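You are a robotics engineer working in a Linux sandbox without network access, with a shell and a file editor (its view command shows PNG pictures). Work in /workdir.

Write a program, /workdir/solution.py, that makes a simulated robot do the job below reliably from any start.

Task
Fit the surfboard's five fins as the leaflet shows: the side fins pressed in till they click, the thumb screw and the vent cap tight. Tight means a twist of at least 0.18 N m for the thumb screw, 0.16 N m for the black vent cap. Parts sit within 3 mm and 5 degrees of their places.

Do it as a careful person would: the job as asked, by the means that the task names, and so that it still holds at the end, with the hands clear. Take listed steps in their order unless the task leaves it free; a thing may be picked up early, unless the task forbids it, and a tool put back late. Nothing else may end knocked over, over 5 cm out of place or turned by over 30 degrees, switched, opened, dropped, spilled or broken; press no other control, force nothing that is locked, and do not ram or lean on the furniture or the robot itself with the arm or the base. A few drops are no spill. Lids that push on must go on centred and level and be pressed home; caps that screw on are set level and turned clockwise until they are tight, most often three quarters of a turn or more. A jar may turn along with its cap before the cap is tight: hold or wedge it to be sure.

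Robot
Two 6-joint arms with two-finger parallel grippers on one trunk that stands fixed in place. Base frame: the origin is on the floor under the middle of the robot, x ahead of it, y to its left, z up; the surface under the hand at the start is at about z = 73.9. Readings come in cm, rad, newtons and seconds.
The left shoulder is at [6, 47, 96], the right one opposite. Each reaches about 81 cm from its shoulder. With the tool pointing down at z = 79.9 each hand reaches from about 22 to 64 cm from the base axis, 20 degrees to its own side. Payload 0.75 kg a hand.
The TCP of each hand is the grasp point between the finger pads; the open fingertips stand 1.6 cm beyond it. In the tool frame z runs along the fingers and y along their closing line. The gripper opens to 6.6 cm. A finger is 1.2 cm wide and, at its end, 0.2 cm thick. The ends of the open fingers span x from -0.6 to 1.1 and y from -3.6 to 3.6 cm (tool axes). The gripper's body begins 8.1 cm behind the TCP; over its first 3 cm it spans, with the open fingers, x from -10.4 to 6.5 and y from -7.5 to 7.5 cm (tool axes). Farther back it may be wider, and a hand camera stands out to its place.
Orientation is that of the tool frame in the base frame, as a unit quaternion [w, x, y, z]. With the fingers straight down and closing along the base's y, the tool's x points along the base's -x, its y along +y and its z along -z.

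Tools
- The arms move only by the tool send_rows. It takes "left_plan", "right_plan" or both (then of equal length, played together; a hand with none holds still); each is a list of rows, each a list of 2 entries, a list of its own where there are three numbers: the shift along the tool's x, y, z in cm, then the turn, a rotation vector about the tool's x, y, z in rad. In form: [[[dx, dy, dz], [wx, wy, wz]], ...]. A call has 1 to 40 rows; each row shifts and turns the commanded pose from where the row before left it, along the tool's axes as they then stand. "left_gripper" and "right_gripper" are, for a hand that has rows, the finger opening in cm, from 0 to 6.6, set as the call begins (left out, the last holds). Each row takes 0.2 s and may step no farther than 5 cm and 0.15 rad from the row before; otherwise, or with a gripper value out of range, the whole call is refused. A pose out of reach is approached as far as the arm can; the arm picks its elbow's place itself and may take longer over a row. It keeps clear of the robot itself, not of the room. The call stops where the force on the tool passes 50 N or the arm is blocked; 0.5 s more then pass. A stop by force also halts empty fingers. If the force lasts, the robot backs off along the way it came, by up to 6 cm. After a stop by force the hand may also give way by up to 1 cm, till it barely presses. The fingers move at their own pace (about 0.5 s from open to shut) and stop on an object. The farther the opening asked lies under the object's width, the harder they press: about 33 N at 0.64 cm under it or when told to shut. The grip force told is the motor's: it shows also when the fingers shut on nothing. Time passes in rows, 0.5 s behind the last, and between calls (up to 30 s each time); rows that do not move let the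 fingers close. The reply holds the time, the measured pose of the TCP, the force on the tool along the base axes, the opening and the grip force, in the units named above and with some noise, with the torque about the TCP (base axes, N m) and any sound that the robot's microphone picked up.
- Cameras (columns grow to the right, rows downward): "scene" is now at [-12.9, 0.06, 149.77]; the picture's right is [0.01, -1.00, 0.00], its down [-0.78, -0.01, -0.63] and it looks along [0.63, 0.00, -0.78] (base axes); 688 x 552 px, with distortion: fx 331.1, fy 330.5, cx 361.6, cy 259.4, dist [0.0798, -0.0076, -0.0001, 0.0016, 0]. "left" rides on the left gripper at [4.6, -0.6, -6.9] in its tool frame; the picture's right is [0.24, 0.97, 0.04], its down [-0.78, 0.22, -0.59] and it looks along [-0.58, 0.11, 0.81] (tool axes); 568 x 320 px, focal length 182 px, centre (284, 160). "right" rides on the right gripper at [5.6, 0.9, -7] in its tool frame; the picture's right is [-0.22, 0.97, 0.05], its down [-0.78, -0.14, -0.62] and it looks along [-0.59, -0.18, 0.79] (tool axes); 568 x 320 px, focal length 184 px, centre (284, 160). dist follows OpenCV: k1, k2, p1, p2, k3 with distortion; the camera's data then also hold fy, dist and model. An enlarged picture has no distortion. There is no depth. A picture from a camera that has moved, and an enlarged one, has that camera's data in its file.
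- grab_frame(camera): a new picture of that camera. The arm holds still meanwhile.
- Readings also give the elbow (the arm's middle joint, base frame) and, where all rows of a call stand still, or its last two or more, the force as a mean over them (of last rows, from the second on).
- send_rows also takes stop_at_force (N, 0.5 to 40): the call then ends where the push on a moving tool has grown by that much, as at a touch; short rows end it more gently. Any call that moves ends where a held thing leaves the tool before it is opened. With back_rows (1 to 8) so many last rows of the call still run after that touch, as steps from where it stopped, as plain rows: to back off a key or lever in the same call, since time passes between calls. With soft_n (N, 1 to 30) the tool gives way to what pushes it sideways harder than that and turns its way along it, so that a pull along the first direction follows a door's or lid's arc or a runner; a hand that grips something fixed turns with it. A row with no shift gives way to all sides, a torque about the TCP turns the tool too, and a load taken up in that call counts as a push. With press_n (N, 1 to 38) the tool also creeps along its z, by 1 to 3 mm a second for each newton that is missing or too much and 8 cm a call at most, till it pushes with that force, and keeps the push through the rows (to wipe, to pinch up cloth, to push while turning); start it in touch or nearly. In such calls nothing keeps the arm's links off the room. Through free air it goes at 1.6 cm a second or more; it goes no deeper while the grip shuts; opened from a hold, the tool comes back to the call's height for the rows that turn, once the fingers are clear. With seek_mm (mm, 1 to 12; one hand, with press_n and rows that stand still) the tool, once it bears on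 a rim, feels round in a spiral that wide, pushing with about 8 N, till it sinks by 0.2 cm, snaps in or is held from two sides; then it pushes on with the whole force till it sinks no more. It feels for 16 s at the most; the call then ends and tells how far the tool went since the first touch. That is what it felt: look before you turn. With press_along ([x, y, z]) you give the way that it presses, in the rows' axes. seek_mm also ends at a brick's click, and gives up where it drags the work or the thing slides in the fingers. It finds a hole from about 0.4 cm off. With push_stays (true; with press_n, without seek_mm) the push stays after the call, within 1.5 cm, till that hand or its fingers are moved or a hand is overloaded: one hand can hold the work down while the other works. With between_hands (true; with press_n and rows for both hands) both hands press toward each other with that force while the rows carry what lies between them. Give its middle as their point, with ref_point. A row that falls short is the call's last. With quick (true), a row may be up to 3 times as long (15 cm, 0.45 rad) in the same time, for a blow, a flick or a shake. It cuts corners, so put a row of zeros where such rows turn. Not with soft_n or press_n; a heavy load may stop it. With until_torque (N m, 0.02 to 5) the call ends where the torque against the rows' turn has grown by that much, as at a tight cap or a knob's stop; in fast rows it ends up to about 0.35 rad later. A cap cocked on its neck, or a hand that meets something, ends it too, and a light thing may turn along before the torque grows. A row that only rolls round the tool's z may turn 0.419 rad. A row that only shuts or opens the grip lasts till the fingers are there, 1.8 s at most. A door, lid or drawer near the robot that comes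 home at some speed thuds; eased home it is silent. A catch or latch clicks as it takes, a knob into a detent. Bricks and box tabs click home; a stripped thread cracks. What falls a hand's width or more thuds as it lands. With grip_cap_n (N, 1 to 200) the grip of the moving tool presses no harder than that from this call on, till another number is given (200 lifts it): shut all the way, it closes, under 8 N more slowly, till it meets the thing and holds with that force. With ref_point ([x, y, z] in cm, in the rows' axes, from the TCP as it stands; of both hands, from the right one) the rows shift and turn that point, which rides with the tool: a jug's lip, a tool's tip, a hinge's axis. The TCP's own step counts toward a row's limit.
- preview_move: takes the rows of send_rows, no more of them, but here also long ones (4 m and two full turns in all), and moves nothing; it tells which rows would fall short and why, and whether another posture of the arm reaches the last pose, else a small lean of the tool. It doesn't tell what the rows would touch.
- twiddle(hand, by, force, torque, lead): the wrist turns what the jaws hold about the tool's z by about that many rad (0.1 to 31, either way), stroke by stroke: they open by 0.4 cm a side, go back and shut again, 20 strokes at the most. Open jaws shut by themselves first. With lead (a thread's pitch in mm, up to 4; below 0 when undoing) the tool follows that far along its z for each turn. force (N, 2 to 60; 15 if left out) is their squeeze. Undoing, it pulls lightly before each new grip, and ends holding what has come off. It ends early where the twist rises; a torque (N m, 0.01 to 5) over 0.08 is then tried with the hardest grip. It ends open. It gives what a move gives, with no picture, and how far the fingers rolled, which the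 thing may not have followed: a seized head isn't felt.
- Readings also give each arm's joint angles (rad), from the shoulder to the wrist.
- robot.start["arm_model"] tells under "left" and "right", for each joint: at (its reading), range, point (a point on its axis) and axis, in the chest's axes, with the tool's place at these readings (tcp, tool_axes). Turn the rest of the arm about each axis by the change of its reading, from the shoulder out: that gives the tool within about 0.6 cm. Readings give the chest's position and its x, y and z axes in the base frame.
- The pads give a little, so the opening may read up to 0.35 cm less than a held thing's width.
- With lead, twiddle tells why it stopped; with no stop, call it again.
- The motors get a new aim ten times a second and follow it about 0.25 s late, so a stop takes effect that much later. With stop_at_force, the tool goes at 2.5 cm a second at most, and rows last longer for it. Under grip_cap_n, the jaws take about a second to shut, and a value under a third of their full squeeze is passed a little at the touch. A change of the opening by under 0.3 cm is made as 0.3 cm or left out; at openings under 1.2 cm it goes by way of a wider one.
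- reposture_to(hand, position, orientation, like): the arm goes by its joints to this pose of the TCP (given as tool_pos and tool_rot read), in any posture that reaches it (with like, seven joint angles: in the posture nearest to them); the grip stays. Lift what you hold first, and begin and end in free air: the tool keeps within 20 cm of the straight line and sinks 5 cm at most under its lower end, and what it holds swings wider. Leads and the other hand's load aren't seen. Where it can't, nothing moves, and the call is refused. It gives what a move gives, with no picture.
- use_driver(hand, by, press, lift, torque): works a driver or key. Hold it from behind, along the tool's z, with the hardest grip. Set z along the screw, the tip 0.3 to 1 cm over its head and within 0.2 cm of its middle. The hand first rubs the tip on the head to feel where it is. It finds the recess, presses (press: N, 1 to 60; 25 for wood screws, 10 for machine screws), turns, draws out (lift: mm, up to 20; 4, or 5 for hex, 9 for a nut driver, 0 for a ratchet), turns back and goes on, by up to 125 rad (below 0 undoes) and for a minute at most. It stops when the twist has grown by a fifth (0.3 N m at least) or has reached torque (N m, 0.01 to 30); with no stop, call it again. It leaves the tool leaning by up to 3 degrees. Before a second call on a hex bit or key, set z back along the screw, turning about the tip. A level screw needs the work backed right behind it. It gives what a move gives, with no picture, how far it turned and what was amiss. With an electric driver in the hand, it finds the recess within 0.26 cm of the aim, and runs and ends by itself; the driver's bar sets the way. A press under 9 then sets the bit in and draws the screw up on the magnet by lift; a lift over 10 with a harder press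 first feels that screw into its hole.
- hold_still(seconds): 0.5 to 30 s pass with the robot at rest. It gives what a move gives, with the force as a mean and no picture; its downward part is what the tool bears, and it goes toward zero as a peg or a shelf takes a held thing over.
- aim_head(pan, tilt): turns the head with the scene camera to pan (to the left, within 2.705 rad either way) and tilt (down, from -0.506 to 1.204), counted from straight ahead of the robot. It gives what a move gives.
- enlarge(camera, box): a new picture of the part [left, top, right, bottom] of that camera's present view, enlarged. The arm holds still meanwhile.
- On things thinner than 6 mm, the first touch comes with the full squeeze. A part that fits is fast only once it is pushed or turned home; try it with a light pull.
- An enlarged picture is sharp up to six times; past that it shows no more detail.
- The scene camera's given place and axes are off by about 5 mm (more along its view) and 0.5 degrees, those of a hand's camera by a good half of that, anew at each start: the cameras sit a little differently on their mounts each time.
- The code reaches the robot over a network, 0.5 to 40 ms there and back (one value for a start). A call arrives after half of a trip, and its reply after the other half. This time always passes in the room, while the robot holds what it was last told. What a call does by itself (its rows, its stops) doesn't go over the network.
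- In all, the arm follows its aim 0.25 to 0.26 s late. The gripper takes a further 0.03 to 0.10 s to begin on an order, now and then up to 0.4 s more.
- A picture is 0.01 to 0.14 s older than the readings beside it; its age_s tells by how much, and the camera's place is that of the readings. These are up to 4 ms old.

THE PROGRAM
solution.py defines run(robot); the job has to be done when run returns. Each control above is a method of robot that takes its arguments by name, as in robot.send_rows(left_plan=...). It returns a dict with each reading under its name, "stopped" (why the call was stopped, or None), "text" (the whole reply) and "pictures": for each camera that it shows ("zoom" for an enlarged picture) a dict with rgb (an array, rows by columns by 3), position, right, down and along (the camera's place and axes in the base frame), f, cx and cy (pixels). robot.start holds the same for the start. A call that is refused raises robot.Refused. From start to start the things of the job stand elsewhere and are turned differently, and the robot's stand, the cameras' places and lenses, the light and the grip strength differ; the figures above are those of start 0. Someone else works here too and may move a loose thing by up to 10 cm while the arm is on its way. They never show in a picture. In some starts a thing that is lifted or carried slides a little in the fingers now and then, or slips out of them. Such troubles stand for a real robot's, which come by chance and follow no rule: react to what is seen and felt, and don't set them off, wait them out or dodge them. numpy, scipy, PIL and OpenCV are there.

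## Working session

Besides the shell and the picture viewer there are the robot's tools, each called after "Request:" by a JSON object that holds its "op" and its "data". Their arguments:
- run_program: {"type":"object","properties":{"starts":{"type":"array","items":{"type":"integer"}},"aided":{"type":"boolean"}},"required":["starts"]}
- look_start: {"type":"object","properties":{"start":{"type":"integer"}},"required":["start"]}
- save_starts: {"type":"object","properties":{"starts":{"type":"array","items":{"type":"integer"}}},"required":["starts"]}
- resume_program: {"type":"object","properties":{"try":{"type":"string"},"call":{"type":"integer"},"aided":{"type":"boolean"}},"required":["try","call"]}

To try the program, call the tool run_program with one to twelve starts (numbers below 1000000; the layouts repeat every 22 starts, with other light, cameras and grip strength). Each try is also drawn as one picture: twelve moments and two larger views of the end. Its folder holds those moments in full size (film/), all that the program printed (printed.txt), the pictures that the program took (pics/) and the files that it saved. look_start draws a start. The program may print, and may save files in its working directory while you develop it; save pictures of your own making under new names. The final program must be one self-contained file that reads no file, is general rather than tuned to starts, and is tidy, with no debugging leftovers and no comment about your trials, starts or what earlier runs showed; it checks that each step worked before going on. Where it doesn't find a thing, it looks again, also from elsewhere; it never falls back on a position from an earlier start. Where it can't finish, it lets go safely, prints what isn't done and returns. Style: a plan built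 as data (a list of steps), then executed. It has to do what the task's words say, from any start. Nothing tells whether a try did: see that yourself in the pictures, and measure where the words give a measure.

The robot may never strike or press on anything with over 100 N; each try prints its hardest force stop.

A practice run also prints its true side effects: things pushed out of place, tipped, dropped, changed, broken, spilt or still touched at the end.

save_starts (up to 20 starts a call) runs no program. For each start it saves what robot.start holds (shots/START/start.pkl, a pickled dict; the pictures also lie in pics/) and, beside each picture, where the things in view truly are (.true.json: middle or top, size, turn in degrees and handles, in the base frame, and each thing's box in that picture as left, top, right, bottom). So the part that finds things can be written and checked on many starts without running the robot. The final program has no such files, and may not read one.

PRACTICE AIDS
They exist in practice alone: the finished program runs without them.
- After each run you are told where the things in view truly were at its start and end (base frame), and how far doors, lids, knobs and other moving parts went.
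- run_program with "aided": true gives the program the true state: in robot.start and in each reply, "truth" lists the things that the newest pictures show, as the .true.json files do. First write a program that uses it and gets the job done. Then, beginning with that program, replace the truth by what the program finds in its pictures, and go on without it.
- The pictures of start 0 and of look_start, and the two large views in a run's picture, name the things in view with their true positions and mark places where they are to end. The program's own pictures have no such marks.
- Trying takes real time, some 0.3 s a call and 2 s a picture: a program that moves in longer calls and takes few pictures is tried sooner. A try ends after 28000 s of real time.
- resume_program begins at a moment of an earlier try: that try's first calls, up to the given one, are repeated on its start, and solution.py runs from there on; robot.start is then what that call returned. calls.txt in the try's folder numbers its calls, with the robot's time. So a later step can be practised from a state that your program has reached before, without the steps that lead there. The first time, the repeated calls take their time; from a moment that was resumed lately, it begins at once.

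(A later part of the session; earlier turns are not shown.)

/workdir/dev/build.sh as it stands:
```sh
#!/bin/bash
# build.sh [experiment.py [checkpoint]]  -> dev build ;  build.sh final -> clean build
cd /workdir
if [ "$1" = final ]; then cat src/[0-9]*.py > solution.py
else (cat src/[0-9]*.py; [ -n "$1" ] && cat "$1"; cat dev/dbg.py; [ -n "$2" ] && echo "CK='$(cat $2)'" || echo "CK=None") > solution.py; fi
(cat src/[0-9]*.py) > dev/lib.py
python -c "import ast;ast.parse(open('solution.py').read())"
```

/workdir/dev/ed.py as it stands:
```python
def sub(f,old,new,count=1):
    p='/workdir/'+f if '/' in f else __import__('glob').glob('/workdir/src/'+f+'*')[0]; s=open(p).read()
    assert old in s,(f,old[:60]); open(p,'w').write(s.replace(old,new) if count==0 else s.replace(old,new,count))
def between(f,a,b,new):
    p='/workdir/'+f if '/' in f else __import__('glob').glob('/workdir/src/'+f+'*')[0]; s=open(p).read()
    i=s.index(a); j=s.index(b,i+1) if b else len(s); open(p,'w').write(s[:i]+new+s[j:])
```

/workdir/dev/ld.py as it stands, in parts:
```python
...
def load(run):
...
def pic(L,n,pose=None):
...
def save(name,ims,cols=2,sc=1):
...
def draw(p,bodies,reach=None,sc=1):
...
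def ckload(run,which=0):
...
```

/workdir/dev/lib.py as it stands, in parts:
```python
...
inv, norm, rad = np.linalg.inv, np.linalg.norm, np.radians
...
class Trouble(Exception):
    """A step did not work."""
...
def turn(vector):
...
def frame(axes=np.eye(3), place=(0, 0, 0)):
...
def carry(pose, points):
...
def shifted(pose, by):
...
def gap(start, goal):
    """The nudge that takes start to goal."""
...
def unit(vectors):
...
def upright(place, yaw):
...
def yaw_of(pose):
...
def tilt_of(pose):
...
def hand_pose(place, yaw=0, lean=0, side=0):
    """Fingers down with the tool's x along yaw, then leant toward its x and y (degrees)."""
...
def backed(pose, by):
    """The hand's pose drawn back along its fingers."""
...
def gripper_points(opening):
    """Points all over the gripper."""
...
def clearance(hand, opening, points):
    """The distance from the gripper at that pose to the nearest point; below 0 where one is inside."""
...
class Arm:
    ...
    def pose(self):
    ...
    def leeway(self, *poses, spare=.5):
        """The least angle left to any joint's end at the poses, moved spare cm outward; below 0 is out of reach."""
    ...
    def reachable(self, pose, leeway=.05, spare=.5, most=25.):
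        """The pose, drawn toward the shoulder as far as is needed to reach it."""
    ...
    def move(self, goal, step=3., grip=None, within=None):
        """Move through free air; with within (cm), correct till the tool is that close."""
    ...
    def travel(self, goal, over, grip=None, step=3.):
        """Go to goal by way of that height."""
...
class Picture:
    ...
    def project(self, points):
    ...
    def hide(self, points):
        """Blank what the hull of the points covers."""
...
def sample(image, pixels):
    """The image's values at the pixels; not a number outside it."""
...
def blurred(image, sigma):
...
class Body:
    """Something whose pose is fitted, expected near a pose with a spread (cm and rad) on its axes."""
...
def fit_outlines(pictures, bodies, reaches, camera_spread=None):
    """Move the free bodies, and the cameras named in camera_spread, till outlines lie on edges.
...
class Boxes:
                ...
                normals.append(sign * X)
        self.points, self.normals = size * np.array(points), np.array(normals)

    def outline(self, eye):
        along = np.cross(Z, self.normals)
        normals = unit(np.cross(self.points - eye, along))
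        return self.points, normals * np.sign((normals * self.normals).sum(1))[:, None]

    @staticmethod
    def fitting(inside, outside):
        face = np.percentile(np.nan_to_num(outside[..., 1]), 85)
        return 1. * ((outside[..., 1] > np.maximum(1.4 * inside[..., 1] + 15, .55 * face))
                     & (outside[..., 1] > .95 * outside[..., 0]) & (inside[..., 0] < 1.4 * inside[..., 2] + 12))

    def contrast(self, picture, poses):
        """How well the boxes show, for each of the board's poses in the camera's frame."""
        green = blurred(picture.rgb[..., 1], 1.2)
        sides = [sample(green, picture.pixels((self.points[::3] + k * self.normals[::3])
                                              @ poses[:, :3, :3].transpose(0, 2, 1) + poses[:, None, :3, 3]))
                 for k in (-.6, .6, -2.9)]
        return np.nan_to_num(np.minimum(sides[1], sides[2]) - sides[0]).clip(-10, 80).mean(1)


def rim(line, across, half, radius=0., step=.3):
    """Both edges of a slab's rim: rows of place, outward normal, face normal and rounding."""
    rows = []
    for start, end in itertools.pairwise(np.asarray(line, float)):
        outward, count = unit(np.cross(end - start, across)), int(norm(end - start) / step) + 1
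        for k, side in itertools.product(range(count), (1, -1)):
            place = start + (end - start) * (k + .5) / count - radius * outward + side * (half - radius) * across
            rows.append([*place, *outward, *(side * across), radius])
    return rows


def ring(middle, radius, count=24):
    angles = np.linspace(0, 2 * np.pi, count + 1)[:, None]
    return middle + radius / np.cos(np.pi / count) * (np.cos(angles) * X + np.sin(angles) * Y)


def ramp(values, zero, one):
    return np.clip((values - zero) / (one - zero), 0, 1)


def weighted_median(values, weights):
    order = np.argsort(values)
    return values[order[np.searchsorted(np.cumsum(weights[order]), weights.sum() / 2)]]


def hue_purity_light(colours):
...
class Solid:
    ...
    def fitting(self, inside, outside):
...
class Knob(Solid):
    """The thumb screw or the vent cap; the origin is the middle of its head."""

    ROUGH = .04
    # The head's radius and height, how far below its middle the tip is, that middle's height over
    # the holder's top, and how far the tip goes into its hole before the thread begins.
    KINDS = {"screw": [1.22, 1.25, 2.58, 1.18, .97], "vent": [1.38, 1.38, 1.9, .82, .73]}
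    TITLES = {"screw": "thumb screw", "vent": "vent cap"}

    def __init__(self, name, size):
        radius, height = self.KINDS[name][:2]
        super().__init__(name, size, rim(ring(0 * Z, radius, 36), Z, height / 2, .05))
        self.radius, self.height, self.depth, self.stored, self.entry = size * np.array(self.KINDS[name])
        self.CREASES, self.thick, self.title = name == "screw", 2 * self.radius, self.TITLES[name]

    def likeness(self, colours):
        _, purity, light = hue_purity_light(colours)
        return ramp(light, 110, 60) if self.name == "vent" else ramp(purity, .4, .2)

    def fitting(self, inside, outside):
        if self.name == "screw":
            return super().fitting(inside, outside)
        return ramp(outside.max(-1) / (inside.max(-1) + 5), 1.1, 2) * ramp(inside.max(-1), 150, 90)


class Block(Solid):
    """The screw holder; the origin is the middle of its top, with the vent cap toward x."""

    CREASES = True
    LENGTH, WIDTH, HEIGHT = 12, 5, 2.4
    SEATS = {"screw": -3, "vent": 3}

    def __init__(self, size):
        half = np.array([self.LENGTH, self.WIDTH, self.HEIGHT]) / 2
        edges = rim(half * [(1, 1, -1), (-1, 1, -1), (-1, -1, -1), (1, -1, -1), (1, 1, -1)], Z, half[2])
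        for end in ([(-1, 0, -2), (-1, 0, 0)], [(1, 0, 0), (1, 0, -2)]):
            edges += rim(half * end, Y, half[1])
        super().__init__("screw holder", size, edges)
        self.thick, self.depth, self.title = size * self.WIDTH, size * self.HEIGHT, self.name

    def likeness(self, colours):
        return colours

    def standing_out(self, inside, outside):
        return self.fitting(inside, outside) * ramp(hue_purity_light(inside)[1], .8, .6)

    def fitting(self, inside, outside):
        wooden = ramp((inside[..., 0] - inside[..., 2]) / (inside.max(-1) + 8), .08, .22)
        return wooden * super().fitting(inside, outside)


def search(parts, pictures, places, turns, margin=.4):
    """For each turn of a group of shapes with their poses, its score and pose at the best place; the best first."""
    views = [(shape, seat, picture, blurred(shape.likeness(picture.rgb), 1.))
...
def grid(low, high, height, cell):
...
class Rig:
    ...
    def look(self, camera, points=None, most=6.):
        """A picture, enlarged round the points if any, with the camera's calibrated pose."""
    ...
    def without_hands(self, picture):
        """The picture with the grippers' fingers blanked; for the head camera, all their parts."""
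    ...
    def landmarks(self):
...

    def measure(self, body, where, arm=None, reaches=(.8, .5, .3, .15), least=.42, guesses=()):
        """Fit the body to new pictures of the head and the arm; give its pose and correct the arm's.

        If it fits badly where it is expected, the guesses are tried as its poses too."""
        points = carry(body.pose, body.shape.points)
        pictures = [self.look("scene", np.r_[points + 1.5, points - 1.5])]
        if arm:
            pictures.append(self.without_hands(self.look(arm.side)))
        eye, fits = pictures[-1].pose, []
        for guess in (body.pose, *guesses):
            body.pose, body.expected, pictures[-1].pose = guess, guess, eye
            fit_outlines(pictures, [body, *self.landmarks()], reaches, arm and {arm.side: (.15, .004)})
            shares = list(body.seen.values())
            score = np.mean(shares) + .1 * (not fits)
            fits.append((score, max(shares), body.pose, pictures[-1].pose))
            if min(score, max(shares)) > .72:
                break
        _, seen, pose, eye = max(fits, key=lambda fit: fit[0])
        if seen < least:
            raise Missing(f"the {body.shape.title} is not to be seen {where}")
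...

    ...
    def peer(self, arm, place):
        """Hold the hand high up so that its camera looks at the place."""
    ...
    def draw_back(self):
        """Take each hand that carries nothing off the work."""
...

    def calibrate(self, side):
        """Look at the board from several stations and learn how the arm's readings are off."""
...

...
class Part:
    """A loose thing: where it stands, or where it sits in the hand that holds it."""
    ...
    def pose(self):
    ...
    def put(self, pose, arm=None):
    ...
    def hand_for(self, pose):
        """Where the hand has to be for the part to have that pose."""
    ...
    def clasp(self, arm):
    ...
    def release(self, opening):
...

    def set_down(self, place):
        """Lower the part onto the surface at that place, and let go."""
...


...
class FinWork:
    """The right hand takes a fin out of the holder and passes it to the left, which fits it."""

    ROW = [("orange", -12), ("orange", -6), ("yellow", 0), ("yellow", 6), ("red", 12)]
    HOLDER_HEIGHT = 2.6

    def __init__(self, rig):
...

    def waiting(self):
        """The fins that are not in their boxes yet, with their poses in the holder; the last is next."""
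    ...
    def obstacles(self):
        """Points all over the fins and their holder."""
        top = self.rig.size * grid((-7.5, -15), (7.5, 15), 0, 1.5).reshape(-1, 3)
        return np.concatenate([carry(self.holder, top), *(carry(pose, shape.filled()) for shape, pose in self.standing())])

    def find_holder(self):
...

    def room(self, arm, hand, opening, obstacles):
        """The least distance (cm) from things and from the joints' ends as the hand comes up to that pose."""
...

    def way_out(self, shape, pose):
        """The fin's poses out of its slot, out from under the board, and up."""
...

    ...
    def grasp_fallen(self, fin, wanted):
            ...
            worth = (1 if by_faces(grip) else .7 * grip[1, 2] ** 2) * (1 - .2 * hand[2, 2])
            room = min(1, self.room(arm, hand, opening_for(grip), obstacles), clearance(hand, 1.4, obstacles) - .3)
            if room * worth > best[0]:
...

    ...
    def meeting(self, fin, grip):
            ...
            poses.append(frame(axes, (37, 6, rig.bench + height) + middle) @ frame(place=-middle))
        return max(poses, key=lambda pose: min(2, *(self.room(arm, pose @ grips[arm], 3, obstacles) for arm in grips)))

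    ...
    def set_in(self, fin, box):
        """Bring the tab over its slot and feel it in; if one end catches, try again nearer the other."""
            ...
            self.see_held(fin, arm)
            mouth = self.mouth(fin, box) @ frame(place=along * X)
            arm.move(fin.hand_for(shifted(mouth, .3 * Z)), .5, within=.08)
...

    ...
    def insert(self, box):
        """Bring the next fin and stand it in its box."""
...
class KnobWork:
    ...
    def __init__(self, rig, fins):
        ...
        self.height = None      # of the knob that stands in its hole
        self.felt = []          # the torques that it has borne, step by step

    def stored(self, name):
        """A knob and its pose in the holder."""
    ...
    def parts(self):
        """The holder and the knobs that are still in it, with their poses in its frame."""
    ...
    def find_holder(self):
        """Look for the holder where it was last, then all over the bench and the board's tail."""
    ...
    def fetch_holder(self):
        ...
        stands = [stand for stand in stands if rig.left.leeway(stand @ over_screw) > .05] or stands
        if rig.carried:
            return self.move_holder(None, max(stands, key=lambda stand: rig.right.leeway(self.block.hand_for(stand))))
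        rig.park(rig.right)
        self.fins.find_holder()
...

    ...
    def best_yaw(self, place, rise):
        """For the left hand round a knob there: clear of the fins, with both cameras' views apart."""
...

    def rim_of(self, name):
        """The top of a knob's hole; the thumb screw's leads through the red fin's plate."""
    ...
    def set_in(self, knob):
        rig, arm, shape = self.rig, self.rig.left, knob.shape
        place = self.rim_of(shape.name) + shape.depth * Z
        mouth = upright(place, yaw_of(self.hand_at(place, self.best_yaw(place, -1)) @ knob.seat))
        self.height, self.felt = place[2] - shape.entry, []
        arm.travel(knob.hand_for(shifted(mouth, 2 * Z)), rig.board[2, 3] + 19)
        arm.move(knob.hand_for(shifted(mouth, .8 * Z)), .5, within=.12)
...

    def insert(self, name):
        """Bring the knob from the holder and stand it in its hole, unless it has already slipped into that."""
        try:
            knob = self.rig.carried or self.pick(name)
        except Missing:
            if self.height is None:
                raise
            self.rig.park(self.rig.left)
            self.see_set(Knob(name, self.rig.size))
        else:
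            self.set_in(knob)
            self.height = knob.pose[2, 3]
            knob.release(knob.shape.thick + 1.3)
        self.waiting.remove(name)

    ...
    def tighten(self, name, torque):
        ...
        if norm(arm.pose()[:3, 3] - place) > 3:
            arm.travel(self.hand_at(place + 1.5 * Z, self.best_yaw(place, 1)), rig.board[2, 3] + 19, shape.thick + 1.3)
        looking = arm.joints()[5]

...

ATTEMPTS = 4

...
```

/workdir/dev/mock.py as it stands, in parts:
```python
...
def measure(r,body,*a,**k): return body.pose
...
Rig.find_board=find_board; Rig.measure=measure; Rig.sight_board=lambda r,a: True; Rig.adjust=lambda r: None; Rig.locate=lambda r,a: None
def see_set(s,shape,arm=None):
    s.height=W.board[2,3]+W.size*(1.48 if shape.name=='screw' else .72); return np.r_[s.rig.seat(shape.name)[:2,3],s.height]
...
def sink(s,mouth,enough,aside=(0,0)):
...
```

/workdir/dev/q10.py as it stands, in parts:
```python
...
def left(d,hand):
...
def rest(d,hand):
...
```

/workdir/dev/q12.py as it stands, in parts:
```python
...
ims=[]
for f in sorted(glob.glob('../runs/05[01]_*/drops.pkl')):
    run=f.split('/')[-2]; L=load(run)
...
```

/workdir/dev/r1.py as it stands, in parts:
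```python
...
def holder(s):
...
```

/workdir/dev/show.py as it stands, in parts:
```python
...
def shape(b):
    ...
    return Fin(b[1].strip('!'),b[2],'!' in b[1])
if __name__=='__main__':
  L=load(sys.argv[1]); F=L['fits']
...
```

View /workdir/pics/a.png

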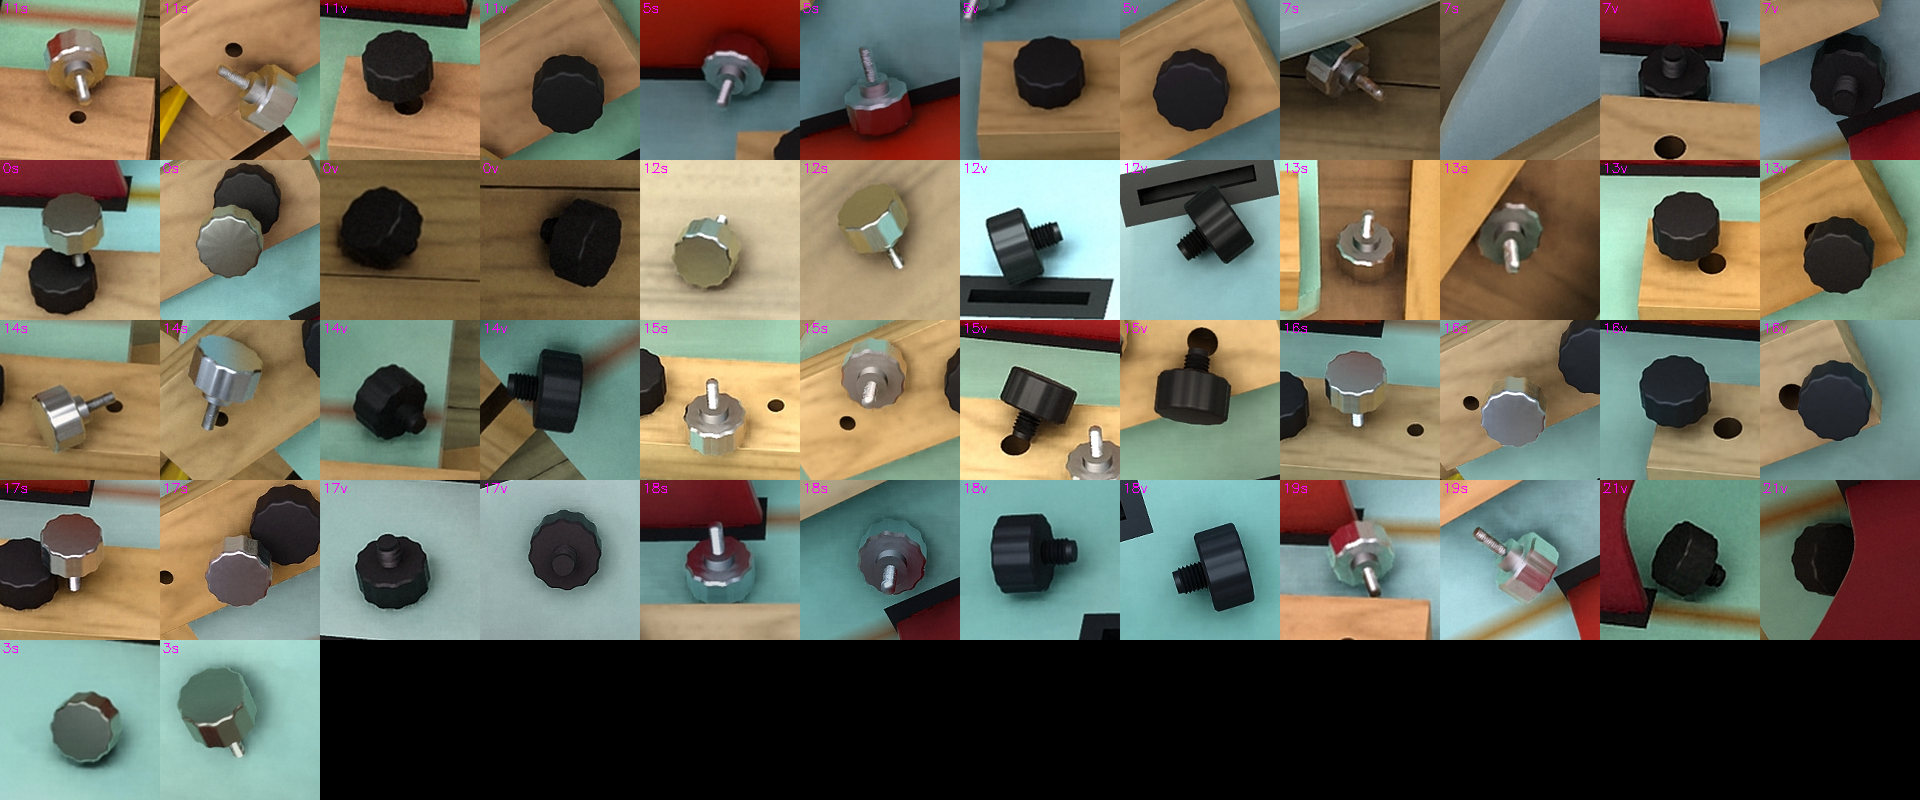

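```bash
cd /workdir/dev; cp -r ../src ../src_051; cat > q13.py <<'E'
from ld import *
import glob,time,sys
class LooseKnob(Knob):
    SHANKS={'screw':.23,'vent':.5}
    def outline(self, eye):
        points, normals = super().outline(eye)
        side, under = unit(np.cross(Z, eye)), -self.height / 2
        heights = np.tile(np.r_[np.linspace(.1 - self.depth, under - .45, 7), np.linspace(under, -under, 5)[1:-1]], 2)[:, None]
        sides = np.repeat([side, -side], 10, 0)
        flanks = sides * np.where(heights > under, self.radius, self.size*self.SHANKS[self.name]) + heights * Z
        passing = flanks + (eye - flanks) * (under - heights) / (eye[2] - heights)
        shown = (heights[:, 0] > under) | (eye[2] < under) | (norm(passing[:, :2], axis=1) > self.radius)
        return np.r_[points, flanks[shown]], np.r_[normals, sides[shown]]
    def likeness(self,c): return c
    def standing_out(self,i,o): return self.fitting(i,o)
    def resting(self,tilt):
        return frame(turn(tilt*Y),max(self.radius*np.sin(tilt)+self.height/2*abs(np.cos(tilt)),self.depth*np.cos(tilt))*Z)
def ground(r,w,k,points):
    h=r.ground(points)
    for top,half in ((w.holder,(7.5,15)),(k.block.pose,(6,2.5))):
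        h=np.maximum(h,(abs(carry(inv(top),points)[:,:2])<r.size*np.array(half)).all(1)*top[2,3])
    return h
def cases():
    for f in sorted(glob.glob('../runs/05[01]_*/drops.pkl')):
        run=f.split('/')[-2]; L=load(run)
        for i,d in enumerate(pickle.load(open(f,'rb'))):
            if d['pics']: yield run,L,d,ckload(run,i)[:3]
if __name__=='__main__':
  ims=[]
  for run,L,d,(r,w,k) in cases():
    a,b=pic(L,d['ref'],r.head),pic(L,d['now'],r.head)
    ch=blurred(cv2.erode(ramp(norm(blurred(a.rgb-b.rgb,.7),axis=2),8,25),np.ones((3,3))),3)
    places=grid((22,-10),(66,56),0,.25).reshape(-1,3); places[:,2]=ground(r,w,k,places)
    px=b.project(places+1.3*Z); c=np.nan_to_num(sample(ch,px)); t=b.project(np.array(d['T'][0]['centre'])); o=[]
    for _ in range(4):
        j=c.argmax(); o.append((round(float(c[j]),2),int(norm(px[j]-t)))); c[norm(px-px[j],axis=1)<12]=0
    print(run,d['name'],o)
    if len(ims)<6: ims+= [b.rgb,np.repeat(255*ch[...,None],3,2)]
  save('a.png',ims,3,.6)
E
python q13.py
```

```text
050_start11 screw [(0.94, 7), (0.9, 16), (0.83, 16), (0.67, 6)]
050_start11 vent [(0.79, 11), (0.73, 9), (0.54, 9), (0.32, 13)]
050_start5 screw [(0.98, 77), (0.98, 9), (0.94, 64), (0.83, 9)]
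050_start5 vent [(0.21, 15), (0.19, 26), (0.16, 29), (0.15, 42)]
050_start7 screw [(0.98, 61), (0.97, 60), (0.92, 47), (0.64, 53)]
050_start7 vent [(1.0, 5), (0.99, 17), (0.97, 21), (0.89, 9)]
051_start0 screw [(0.98, 44), (0.97, 4), (0.92, 34), (0.76, 12)]
051_start0 vent [(0.99, 312), (0.97, 322), (0.96, 302), (0.94, 314)]
051_start12 screw [(1.0, 6), (0.99, 107), (0.97, 106), (0.93, 16)]
051_start12 vent [(1.0, 76), (1.0, 6), (0.83, 63), (0.81, 87)]
051_start13 screw [(0.99, 5), (0.99, 30), (0.95, 42), (0.66, 17)]
051_start13 vent [(0.98, 15), (0.94, 4), (0.75, 10), (0.63, 17)]
051_start14 screw [(0.99, 8), (0.97, 19), (0.92, 10), (0.54, 19)]
051_start14 vent [(1.0, 5), (1.0, 41), (0.97, 52), (0.89, 17)]
051_start15 screw [(0.99, 38), (0.99, 6), (0.97, 10), (0.95, 14)]
051_start15 vent [(0.93, 15), (0.9, 18), (0.89, 7), (0.81, 4)]
051_start16 screw [(0.99, 5), (0.95, 26), (0.91, 8), (0.88, 13)]
051_start16 vent [(1.0, 31), (1.0, 66), (0.99, 3), (0.98, 19)]
051_start17 screw [(0.99, 34), (0.99, 2), (0.87, 23), (0.81, 25)]
051_start17 vent [(1.0, 7), (1.0, 72), (0.99, 95), (0.99, 59)]
051_start18 screw [(0.99, 3), (0.99, 33), (0.98, 25), (0.97, 21)]
051_start18 vent [(1.0, 2), (1.0, 87), (1.0, 11), (0.99, 75)]
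051_start19 screw [(0.99, 20), (0.99, 7), (0.97, 17), (0.96, 6)]
051_start21 vent [(1.0, 5), (0.98, 52), (0.93, 66), (0.86, 53)]
051_start3 screw [(1.0, 6), (0.97, 99), (0.93, 97), (0.91, 110)]
```

View /workdir/pics/a.png

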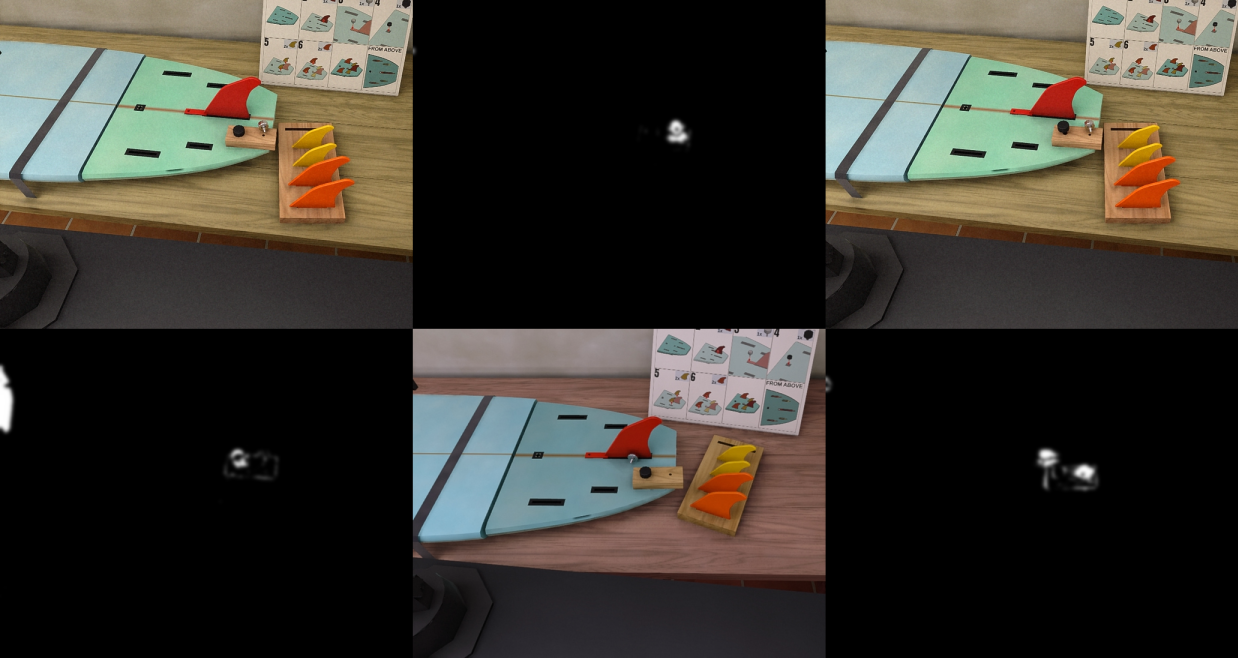

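```bash
cd /workdir/dev; cat > q14.py <<'E'
from q13 import *
import copy
ims=[]
for run,L,d,(r,w,k) in cases():
    if d['T'][0]['centre'][1]<-12: continue
    t0=time.time()
    a,b=pic(L,d['ref'],r.head),pic(L,d['now'],r.head); shape=LooseKnob(d['name'],r.size)
    ch=blurred(norm(blurred(a.rgb-b.rgb,1),axis=2)>15,4)
    places=grid((22,-10),(66,56),0,.25).reshape(-1,3); places[:,2]=ground(r,w,k,places)
    P=[pic(L,*x) for x in d['pics']]; found=[]
    for tilt in (0,30,55,92,180):
        seat=shape.resting(rad(tilt)); likely=places[sample(ch,b.project(places+seat[:3,3]))>.5]
        if len(likely): found+=[(s,p@seat) for s,p in search([(shape,seat)],P[:1],likely,turn(rad(np.arange(0,360,20 if tilt%180 else 360))[:,None]*Z),.2)]
    if not found: print(run,d['name'],'no change'); continue
    found.sort(key=lambda x:-x[0]); fits=[]; eye=P[1].pose
    for j,(s,g) in enumerate(found):
        body=Body(shape,g,(.3,.15)); P[1].pose=eye
        fit_outlines(P,[body,*r.landmarks()],(.6,.4,.25,.15),{P[1].camera:(.15,.004)})
        fits.append((np.mean(list(body.seen.values())),j,body,P[1].pose))
    fits.sort(key=lambda x:-x[0]); s,j,body,P[1].pose=fits[0]; T=d['T'][0]
    alt=next((f for f in fits if f[2].pose[:3,2]@body.pose[:3,2]<.9 or norm(gap(f[2].pose,body.pose)[:3])>1),fits[0])
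    print(run[9:],d['name'],'rank',j,np.array(list(body.seen.values())).round(2),'tilt %d true %d'%(np.degrees(tilt_of(body.pose)),T['tilt']),'err',(carry(body.pose,(shape.height/2-shape.depth)/2*Z)-T['centre']).round(1),'alt %.2f/%.2f tilt %d'%(alt[0],s,np.degrees(tilt_of(alt[2].pose))),'%.0fs'%(time.time()-t0))
    for p in P:
        C=np.array(T['centre']); c=p.project(C); kk=80/(2.8*p.focal[0]/norm(C-p.pose[:3,3])); M=np.array([[kk,0,80-kk*c[0]],[0,kk,80-kk*c[1]]])
        im=cv2.warpAffine(draw(p,[body],.15),M,(160,160)); cv2.putText(im,run[9:]+d['name'][0],(2,12),0,.45,(255,0,255),1); ims.append(im)
save('a.png',ims,12)
E
export OMP_NUM_THREADS=1 OPENBLAS_NUM_THREADS=1; python q14.py
```

```text
11 screw rank 29 [0.71 0.73] tilt 91 true 94 err [ 0.4  0.1 -0.3] alt 0.63/0.72 tilt 42 4s
11 vent rank 8 [0.9 1. ] tilt 1 true 0 err [ 0.4  0.1 -0.2] alt 0.90/0.95 tilt 56 4s
5 screw rank 20 [0.85 0.84] tilt 93 true 93 err [ 0.1 -0.4 -0.1] alt 0.60/0.84 tilt 65 4s
050_start5 vent no change
7 screw rank 41 [0.44 0.17] tilt 28 true 93 err [-3.   0.1  0.1] alt 0.28/0.31 tilt 52 4s
7 vent rank 12 [0.36 0.88] tilt 52 true 180 err [ 0.3  0.2 -0.2] alt 0.58/0.62 tilt 52 4s
0 screw rank 16 [0.46 0.61] tilt 25 true 0 err [-0.3 -0.6 -1. ] alt 0.50/0.53 tilt 62 4s
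12 screw rank 12 [0.83 0.8 ] tilt 64 true 62 err [-0.1  0.2  0.3] alt 0.65/0.81 tilt 17 3s
12 vent rank 0 [0.55 0.64] tilt 96 true 93 err [-0.2  0.3  0.3] alt 0.38/0.60 tilt 30 4s
13 screw rank 12 [0.73 0.72] tilt 175 true 180 err [ 0.4 -0.2 -0.2] alt 0.59/0.72 tilt 50 3s
13 vent rank 11 [0.93 0.95] tilt 1 true 0 err [ 0.3 -0.2 -0. ] alt 0.83/0.94 tilt 54 3s
14 screw rank 22 [0.85 0.94] tilt 94 true 93 err [-0.9 -0.   0.5] alt 0.74/0.90 tilt 86 4s
14 vent rank 23 [0.73 0.82] tilt 94 true 93 err [-1.  -0.   0.5] alt 0.77/0.78 tilt 85 4s
15 screw rank 1 [0.86 0.95] tilt 178 true 180 err [-0.8  0.1  0.4] alt 0.70/0.91 tilt 54 3s
15 vent rank 2 [0.84 0.82] tilt 46 true 49 err [-1.   0.1  0.5] alt 0.44/0.83 tilt 28 3s
16 screw rank 1 [0.88 0.93] tilt 3 true 0 err [-0.3  0.1  0.4] alt 0.71/0.91 tilt 23 4s
16 vent rank 36 [1.   0.88] tilt 8 true 0 err [-0.3  0.   0.2] alt 0.93/0.94 tilt 55 4s
17 screw rank 2 [0.88 0.93] tilt 2 true 0 err [-0.2  0.3  0. ] alt 0.70/0.91 tilt 24 4s
17 vent rank 3 [0.9 0.9] tilt 55 true 180 err [ 0.1  0.  -0.7] alt 0.80/0.90 tilt 60 4s
18 screw rank 7 [0.82 0.9 ] tilt 178 true 180 err [ 0.5  0.2 -0.2] alt 0.50/0.86 tilt 92 4s
18 vent rank 45 [0.86 0.79] tilt 94 true 93 err [ 0.4  0.2 -0. ] alt 0.69/0.82 tilt 85 4s
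19 screw rank 17 [0.76 0.86] tilt 93 true 93 err [-0.4 -0.3 -0. ] alt 0.75/0.81 tilt 89 4s
21 vent rank 23 [0.88 0.62] tilt 49 true 51 err [-0.2 -0.7 -0. ] alt 0.65/0.75 tilt 46 4s
3 screw rank 5 [0.95 0.91] tilt 62 true 62 err [ 0.1 -0.6  0.1] alt 0.77/0.93 tilt 113 4s
```

```bash
cd /workdir/dev; python - <<'E'
from ed import *
sub('dev/q13.py',"(eye[2] < under) |","(self.CREASES and eye[2] < under) |")
sub('dev/q13.py',"max(self.radius*np.sin(tilt)+self.height/2*abs(np.cos(tilt)),self.depth*np.cos(tilt))*Z","(self.radius*np.sin(tilt)+self.height/2*abs(np.cos(tilt)) if tilt else self.depth)*Z")
E
export OMP_NUM_THREADS=1 OPENBLAS_NUM_THREADS=1; python q14.py | grep -E "vent|^0 "
```

```text
11 vent rank 8 [0.9 1. ] tilt 1 true 0 err [ 0.4  0.1 -0.2] alt 0.90/0.95 tilt 56 3s
050_start5 vent no change
7 vent rank 22 [0.45 0.83] tilt 179 true 180 err [0.1 0.3 0.3] alt 0.62/0.64 tilt 52 4s
0 screw rank 32 [0.44 0.74] tilt 26 true 0 err [ 0.1 -0.7 -1.9] alt 0.57/0.59 tilt 33 4s
12 vent rank 0 [0.55 0.64] tilt 96 true 93 err [-0.2  0.3  0.3] alt 0.38/0.60 tilt 28 4s
13 vent rank 12 [0.93 0.95] tilt 1 true 0 err [ 0.3 -0.2 -0. ] alt 0.83/0.94 tilt 54 3s
14 vent rank 21 [0.89 0.8 ] tilt 94 true 93 err [-1.  -0.   0.5] alt 0.77/0.85 tilt 85 4s
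15 vent rank 46 [0.84 0.84] tilt 46 true 49 err [-0.9  0.1  0.4] alt 0.51/0.84 tilt 30 3s
16 vent rank 0 [0.98 0.88] tilt 0 true 0 err [-0.3  0.1  0.3] alt 0.93/0.93 tilt 55 4s
17 vent rank 18 [0.93 0.98] tilt 179 true 180 err [-0.3  0.3  0.1] alt 0.90/0.95 tilt 55 4s
18 vent rank 46 [0.89 0.79] tilt 94 true 93 err [ 0.4  0.2 -0. ] alt 0.69/0.84 tilt 85 4s
21 vent rank 25 [0.88 0.62] tilt 49 true 51 err [-0.2 -0.7 -0. ] alt 0.69/0.75 tilt 26 4s
```

```bash
cd /workdir/dev; python - <<'E'
from ed import *
# shapes
sub('37','''        return ramp(outside.max(-1) / (inside.max(-1) + 5), 1.1, 2) * ramp(inside.max(-1), 150, 90)

''','''        return ramp(outside.max(-1) / (inside.max(-1) + 5), 1.1, 2) * ramp(inside.max(-1), 150, 90)

    def resting(self, tilt):
        """Its pose on a level face: on its tip or, with a tilt (degrees), on its head."""
        height = self.radius * np.sin(rad(tilt)) + self.height / 2 * abs(np.cos(rad(tilt))) if tilt else self.depth
        return frame(turn(rad(tilt) * Y), height * Z)


class LooseKnob(Knob):
    """A knob that may lie in any way, so that its flanks and its shank are part of its outline."""

    SHANKS = {"screw": .23, "vent": .5}     # radii
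    SPREAD = (.3, .04)

    def outline(self, eye):
        points, normals = super().outline(eye)
        under = -self.height / 2
        levels = np.r_[np.linspace(.1 - self.depth, under - .45, 7), under / 2, 0, -under / 2]
        heights, sides = np.tile(levels, 2)[:, None], np.repeat([[1], [-1]], len(levels), 0) * unit(np.cross(Z, eye))
        flanks = sides * np.where(heights > under, self.radius, self.size * self.SHANKS[self.name]) + heights * Z
        past_head = flanks + (eye - flanks) * (under - heights) / (eye[2] - heights)
        shown = (norm(past_head[:, :2], axis=1) > .97 * self.radius) | (self.CREASES and eye[2] < under)
        return np.r_[points, flanks[shown]], np.r_[normals, sides[shown]]

    def likeness(self, colours):
        return colours

    def standing_out(self, inside, outside):
        return self.fitting(inside, outside)

''')
sub('37','''    TITLES = {"screw": "thumb screw", "vent": "vent cap"}
''','''    TITLES = {"screw": "thumb screw", "vent": "vent cap"}
    SPREAD = (.4, .4, .05, .01, .01, .001)      # of its pose about where it is expected
''')
# rig
sub('40','''least=.42, guesses=()):
        """Fit the body to new pictures of the head and the arm; give its pose and correct the arm's.

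        If it fits badly where it is expected, the guesses are tried as its poses too."""
        points = carry(body.pose, body.shape.points)
        pictures = [self.look("scene", np.r_[points + 1.5, points - 1.5])]
        if arm:
            pictures.append(self.without_hands(self.look(arm.side)))
''','''least=.42, guesses=(), pictures=None):
        """Fit the body to pictures of the head and the arm; give its pose and correct the arm's.

        If it fits badly where it is expected, the guesses are tried as its poses too."""
        if not pictures:
            points = carry(body.pose, body.shape.points)
            pictures = [self.look("scene", np.r_[points + 1.5, points - 1.5])]
            if arm:
                pictures.append(self.without_hands(self.look(arm.side)))
''')
between('50','    def room(self, arm','    def way_out','')
sub('50','self.room(arm, hand,','self.rig.room(arm, hand,')
sub('50','self.room(arm, pose @','rig.room(arm, pose @')
sub('40','''    def calibrate(self, side):''','''    def room(self, arm, hand, opening, obstacles, short=1):
        """The least distance (cm) from things and from the joints' ends as the hand comes that near the pose."""
        hands = [backed(hand, back) for back in (short, 3.5, 6)]
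        points = np.concatenate([carry(each, gripper_points(opening)) for each in hands])
        heights = points[:, 2] - self.ground(points, .5)
        return min(30 * arm.leeway(hand, hands[-1]), heights.min(), *(clearance(each, opening, obstacles) for each in hands))

    def calibrate(self, side):''')
# part
between('45','    def set_down(self, place):',None,'''    def set_down(self, goal):
        """Lower the part till it rests at about that pose, and let go."""
        self.arm.travel(self.arm.reachable(self.hand_for(shifted(goal, 1.5 * Z)), 0), self.rig.board[2, 3] + 18)
        self.sink(frame(goal[:3, :3], np.r_[self.pose[:2, 3], goal[2, 3]]), 1.5)
        self.release(min(6.6, self.shape.thick + 2))


''')
sub('70','''        if rig.carried:
            rig.carried.set_down(carry(rig.board, rig.size * np.array([6, -7, 0])))
''','''        if part := rig.carried:
            part.set_down(frame(part.pose[:3, :3], carry(rig.board, (6 * rig.size, -7 * rig.size, part.shape.depth))))
''')
sub('70','ATTEMPTS = 4','ATTEMPTS = 6')
# knobs
sub('60','''        self.felt = []          # the torques that it has borne, step by step
''','''        self.felt = []          # the torques that it has borne, step by step
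        self.before = {}        # the head's picture from before each knob was taken
''')
between('60','    @staticmethod\n    def hand_at','    def rim_of','''    @staticmethod
    def hand_at(place, yaw, hold=HOLD, lean=0):
        return hand_pose(place, yaw, lean) @ frame(place=-hold)

    def best_turn(self, place, grip, rise):
        """A knob's upright pose there, turned so that the left hand is clear of the fins and both cameras' views lie apart."""
        arm, obstacles = self.rig.left, self.fins.obstacles()
        to_head = unit(self.rig.head[:3, 3] - place)
        sight = place + np.arange(3, 25, .5)[:, None] * to_head

        def merit(pose):
            hands = pose @ grip, shifted(pose, rise * Z) @ grip
            apart = norm(unit((hands[0] @ arm.eye)[:3, 3] - place) - to_head)
            return (min(1.5, 20 * arm.leeway(*hands), clearance(hands[0], 4.5, obstacles))
                    + .3 * min(clearance(hand, 3, sight) for hand in hands) + .6 * min(apart, .8))

        return max((upright(place, rad(yaw)) for yaw in range(0, 360, 10)), key=merit)

    def surfaces(self):
        """Points all over the bench, the board and the holders, as far as the left hand reaches."""
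        points = grid((24, -8), (64, 50), 0, .25).reshape(-1, 3)
        points[:, 2] = self.rig.ground(points)
        for top, half in ((self.fins.holder, FinWork.HOLDER_HALF), (self.block.pose, (Block.LENGTH / 2, Block.WIDTH / 2))):
            under = (abs(carry(inv(top), points)[:, :2]) / self.rig.size < half).all(1)
            points[:, 2] = np.maximum(points[:, 2], under * top[2, 3])
        return points

    def others(self, name):
        """Points all over the other knob, while that is in the holder."""
        return [carry(self.block.pose @ seat, shape.points) for shape, seat in self.parts()[1:] if shape.name != name]

    def find_knob(self, name):
        """A knob is in the holder, unless the head's picture has changed since it was taken: then it is where that has."""
        rig, (shape, seat), places = self.rig, self.stored(name), self.surfaces()
        picture = rig.look("scene", places * (1, 1, 0) + rig.board[2, 3] * Z)
        change = picture.rgb - self.before.setdefault(name, picture).rgb
        changed = blurred(norm(blurred(change, 1), axis=2) > 15, 4)
        rests = [shape.resting(tilt) for tilt in (0, 30, 55, 92, 180)]
        likely = [(rest, places[sample(changed, picture.project(places + rest[:3, 3])) > .5]) for rest in rests]
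        spots = np.concatenate([each for _, each in likely])
        if not len(spots):
            return Part(rig, shape, self.block.pose @ seat)
        rig.peer(rig.left, spots.mean(0))
        pictures = [rig.without_hands(rig.look(camera, np.r_[spots - 3, spots + 4])) for camera in ("scene", "left")]
        for picture, other in itertools.product(pictures, self.others(name)):
            picture.hide(other)
        shape, turns = LooseKnob(name, rig.size), turn(rad(np.arange(0, 360, 20))[:, None] * Z)
        guesses = [pose @ rest for rest, each in likely if len(each)
                   for _, pose in search([(shape, rest)], pictures[:1], each, turns if rest[0, 2] > .1 else turns[:1], .2)]
        guesses.append(frame(place=self.rim_of(name) + (shape.depth - shape.entry) * Z))
        body = Body(shape, self.block.pose @ seat, (.3, .15))
        return Part(rig, shape, rig.measure(body, "where it fell", rig.left, (.6, .4, .25, .15), .55, guesses, pictures))

    @staticmethod
    def from_top(grip):
        """Whether a knob held with that grip can be stood in its hole before the hand meets the board."""
        return -54 < np.degrees(np.arctan2(grip[2, 0], -grip[2, 2])) < 44

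    def grip_on(self, knob):
        """The left hand's pose in the knob's frame: as nearly from its top as there is room for."""
        place, straight = knob.pose[:3, 3], self.hand_at(0 * X, 0)
        if not isinstance(knob.shape, LooseKnob):
            return inv(knob.pose) @ self.best_turn(place, straight, 2) @ straight
        around = self.surfaces()[::3]
        obstacles = np.vstack([self.fins.obstacles(), around[norm(around - place, axis=1) < 9], *self.others(knob.shape.name)])
        best = .05, None
        for yaw, lean in itertools.product(range(0, 360, 15), range(-150, 151, 10)):
            grip = self.hand_at(-.45 * (abs(lean) > 110) * Z, yaw, lean=lean)
            worth = (1 - abs(lean) / 200) * (1 if self.from_top(grip) else .6)
            if worth > best[0]:
                room = self.rig.room(self.rig.left, knob.pose @ grip, knob.shape.thick + 1.6, obstacles, .5)
                best = max(best, (worth * min(1, 2 * room - .6), grip), key=lambda choice: choice[0])
        if best[1] is None:
            raise Trouble(f"the {knob.shape.title} lies out of reach")
        return best[1]

    def see_knob(self, knob, arm=None):
        body = Body(knob.shape, knob.pose, knob.shape.SPREAD)
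        knob.put(self.rig.measure(body, "where it was", arm, (.6, .4, .25, .15), .5))

    def pick(self, name):
        rig, arm = self.rig, self.rig.left
        self.find_holder()
        knob = self.find_knob(name)
        with contextlib.suppress(Missing):
            self.see_knob(knob)
        grip = self.grip_on(knob)
        arm.travel(backed(knob.pose @ grip, 3), rig.board[2, 3] + 17, knob.shape.thick + 1.6)
        for back in (1.5, 0, 0):
            self.see_knob(knob, arm)
            arm.move(backed(knob.pose @ grip, back), .5, within=.07)
        knob.clasp(arm)
        rig.carried = knob
        arm.move(shifted(arm.pose(), 2.5 * Z), .3)
        return knob

    def lay_down(self, knob):
        """Lay the knob on its side on the board, its top as nearly toward the left shoulder as there is room for."""
        rig, obstacles = self.rig, np.r_[self.fins.obstacles(), self.fins.clutter]
        spot, angles = carry(rig.board, rig.size * np.array([-12, -7, 0])), rad(np.arange(0, 360, 15))

        def merit(pose):
            room = rig.room(rig.left, knob.hand_for(pose), knob.shape.thick + 2, obstacles, .5)
            return min(.8, room) + .15 * pose[:3, 2] @ unit(rig.left.shoulder - spot)

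        lying = (upright(spot, yaw) @ knob.shape.resting(92) @ upright(0 * X, spin) for yaw in angles for spin in angles)
        knob.set_down(max(lying, key=merit))

''')
sub('60','''        mouth = upright(place, yaw_of(self.hand_at(place, self.best_yaw(place, -1)) @ knob.seat))
        self.height, self.felt = place[2] - shape.entry, []
''','''        mouth = self.best_turn(self.rim_of(shape.name) + shape.depth * Z, inv(knob.seat), -1)
''')
sub('60','''        place = self.rim_of(shape.name) + shape.depth * Z
        mouth = self''','''        mouth = self''')
between('60','    def insert(self, name):','    def see_set','''    def insert(self, name):
        """Bring the knob from the holder, or from where it has fallen, and stand it in its hole."""
        knob = self.rig.carried or self.pick(name)
        if not self.from_top(inv(knob.seat)):
            self.lay_down(knob)
            raise Trouble(f"the {knob.shape.title} has to be taken anew from its top")
        self.set_in(knob)
        self.height, self.felt = knob.pose[2, 3], []
        knob.release(knob.shape.thick + 1.3)
        self.waiting.remove(name)
        if tilt_of(self.rig.left.pose()) < rad(172):
            self.rig.draw_back()

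''')
sub('60','''            arm.travel(self.hand_at(place + 1.5 * Z, self.best_yaw(place, 1)), rig.board[2, 3] + 19, shape.thick + 1.3)
''','''            grip = self.hand_at(0 * X, 0)
            arm.travel(backed(self.best_turn(place, grip, 1) @ grip, 1.5), rig.board[2, 3] + 19, shape.thick + 1.3)
''')
sub('50','''    HOLDER_HEIGHT = 2.6
''','''    HOLDER_HALF, HOLDER_HEIGHT = np.array([7.5, 15]), 2.6
''')
sub('50','grid((-7.5, -15), (7.5, 15), 0, 1.5)','grid(-self.HOLDER_HALF, self.HOLDER_HALF, 0, 1.5)')
E
sed -i 's/s\.room(/s.rig.room(/' e5.py e12.py e13.py; ./build.sh dev/e5.py; grep -n "best_yaw\|see_stored" ../src/*; sed -n 1,200p mock.py | head -80
```

```text
"""Kinematic mock: smoke test and clearance check.  mock.py layouts... (100+ = random)"""
from ld import *
from scipy.spatial import KDTree
import lib, sys, traceback, glob
LY=pickle.load(open('layouts.pkl','rb')); START=load('017_start4')['start']
def boxdist(P,pose,half):
    d=abs(carry(inv(pose),P))-half; return (norm(np.maximum(d,0),axis=1)+np.minimum(d.max(1),0)).min()
def solid(shape):
    p=shape.points
    if isinstance(shape,Fin): c=shape.spot(.15,.4); return np.concatenate([p[::3],*(c+k*(p[p[:,2]>.5][::6]-c) for k in (.33,.66))])
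    return p[::3]
import functools
@functools.cache
def pieces(o):
    sh=np.linspace(0,1,4)
    return np.array([(x0+(x1-x0)*u,y0+(y1-y0)*v,z) for loft in gripper_lofts(o) for x0,x1,y0,y1,z in np.linspace(*loft,4) for u in sh for v in sh])
class World:
    class Refused(Exception): pass
    def __init__(w,s):
        rng=np.random.default_rng(s); B,size,bench,T=LY[s%22]; w.board,w.size,w.bench=B,size,B[2,3]-9.2*size; w.start=START
        t=T['fin holder'][0]; w.holder=upright(np.r_[t['centre'][:2],w.bench+2.6*size],rad(t['yaw']))
        t=T['screw holder'][0]; w.block=upright(np.r_[t['centre'][:2],w.bench+2.4*size],rad(t['yaw']+90))
        if s>=100:
            size=w.size=rng.uniform(.92,1.08); w.board=upright((rng.uniform(46.5,55),rng.uniform(13,26),w.bench+9.2*size),rad(rng.uniform(-96,-83)))
            rect=lambda a,b: np.concatenate([np.linspace(p,q,20) for p,q in itertools.pairwise([(a,b,0),(-a,b,0),(-a,-b,0),(a,-b,0),(a,b,0)])])*size
            while True:
                w.holder=w.board@upright((rng.uniform(17,30),rng.uniform(-10,2),-6.6*size),rad(np.clip(rng.normal()*14,-30,30)))
                w.block=w.board@upright((rng.uniform(35,47),rng.uniform(-19,4),-6.8*size),rad(90+rng.uniform(-35,35)))
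                g=boxdist(carry(w.block,rect(6,2.5)),w.holder,size*np.array([7.5,15,3]))
                F=np.concatenate([carry(w.holder@frame(place=size*y*Y),Fin(n,size,True).points) for n,y in FinWork.ROW]); F=carry(inv(w.board),F[F[:,2]>w.bench+6*size])/size
                if 2<g<(3.5 if s>=1000 else 99) and not ((F[:,0]<14)&(abs(F[:,1])<14)).any() and w.block[1,3]>-31 and w.holder[1,3]>-11 and w.block[0,3]>31: break
        w.worst={}; w.cache={}; w.n=0; w.parts=[]; w.rig=None; w.notes=[]; w.width={'left':6.6,'right':6.6}; w.twist=0
    def begin(w):
        r=w.rig=Rig(w); w.cmd={k:a.read_pose() for k,a in r.arms.items()}
        w.fins=FinWork(r); w.knobs=KnobWork(r,w.fins); return r
    def reply(w,text='',stopped=None):
        d=dict(text=text,stopped=stopped)
        for k,a in w.rig.arms.items():
            q=a.inverse(w.cmd[k]); P=a.forward(q); x,y,z,ww=Rotation.from_matrix(P[:3,:3]).as_quat()
            d.update({k+'_tool_pos':P[:3,3],k+'_tool_rot':[ww,x,y,z],k+'_joint angles':np.insert(q,2,0),k+'_width':w.width[k],k+'_contact_force':[0,0,0],k+'_ft_torque':[0,0,w.twist],k+'_finger_force':30})
        return d
    def hold_still(w,seconds): return w.reply()
    def aim_head(w,pan,tilt): return w.reply()
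    def send_rows(w,**kw):
        w.n+=1; st=[f for f in traceback.extract_stack() if f.filename.endswith('lib.py') and f.name not in('act','call','drive','follow','move','travel','bear','sink','roll_to')]
        w.where='%s:%d'%(st[-1].name,st[-1].lineno)+('<'+st[-2].name if len(st)>1 else '')
        for k,a in w.rig.arms.items():
            if k+'_gripper' in kw: w.width[k]=kw[k+'_gripper'] or w.thick
            rows=kw.get(k+'_plan',[]); assert len(rows)<=40
            for i,(d,t) in enumerate(rows):
                assert norm(d)<=5 and norm(t)<=.15
                w.cmd[k]=w.cmd[k]@frame(turn(t),d)
                if norm(d)+20*norm(t)>1.5 or (i==len(rows)-1 and len(rows)>3): w.check(k)
        if 'until_torque' in kw: w.twist=.4; return w.reply(stopped='torque')
        return w.reply('snap' if 'press_on_top' in w.where and 'bear' in [f.name for f in traceback.extract_stack()] else '')
    def body(w,k):
        a=w.rig.arms[k]; return carry(w.cmd[k],pieces(w.width[k]))
    def check(w,k):
        a=w.rig.arms[k]; s=w.size; G={'hand':(w.body(k),0)}; _,pts,_=a.chain(a.inverse(w.cmd[k])); G['arm']=np.linspace(pts[2],pts[3],8),4.
        held=[p for p in w.parts if p.arm is a]
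        for p in held: G[p.shape.name]=carry(w.cmd[k]@p.seat,solid(p.shape)),0
        H=w.fins.holder if w.fins.holder is not None else w.holder; Bk=w.knobs.block.pose if w.knobs.block else w.block
        key=5-len(w.fins.fitted)-bool(w.fins.taken)
        if key not in w.cache: w.cache[key]=np.concatenate([carry(seat,solid(sh)) for sh,seat in w.fins.waiting()[:key]]+[[[0,0,-99]]])
        clouds={'waiting':carry(H,w.cache[key]),'other':w.body('left' if k=='right' else 'right')}
        for b,sh in w.fins.fitted.items(): clouds[b]=carry(w.rig.seat(b),solid(sh))
        for g,(P,r) in G.items():
            ds={n:clearance(w.cmd[k],w.width[k],c) if g=='hand' else KDTree(c).query(P)[0].min() for n,c in clouds.items()}
            if g=='screw holder': ds['tilt']=2-10*tilt_of(w.cmd[k]@held[0].seat)
            ds['bench']=P[:,2].min()-w.bench; ds['holder']=boxdist(P,shifted(H,-1.3*s*Z),s*np.array([7.5,15,1.3]))
            if not any(isinstance(p.shape,Block) for p in held): ds['block']=boxdist(P,shifted(Bk,-1.2*s*Z),s*np.array([6,2.5,1.2]))
            o=P[w.rig.over_board(P,.5)] if w.rig.board is not None else []
            if len(o): ds['board']=(abs(o[:,2]-w.board[2,3]+1.3)-1.3).min()
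            for n,d in ds.items():
                key=(k[0],g,n,w.where,(list(w.fins.fitted) or [''])[-1] if 'press_on' in w.where else '','c' if w.rig.carried else '')
                if d-r<min(1.,w.worst.get(key,9)): w.worst[key]=d-r
W=None
def find_board(r):
    r.board,r.size,r.head=W.board,W.size,Picture('scene',START['pictures']['scene']).pose
    for a in r.arms.values(): a.play=a.PLAY=a.PLAY*1e-3; r.park(a)
```

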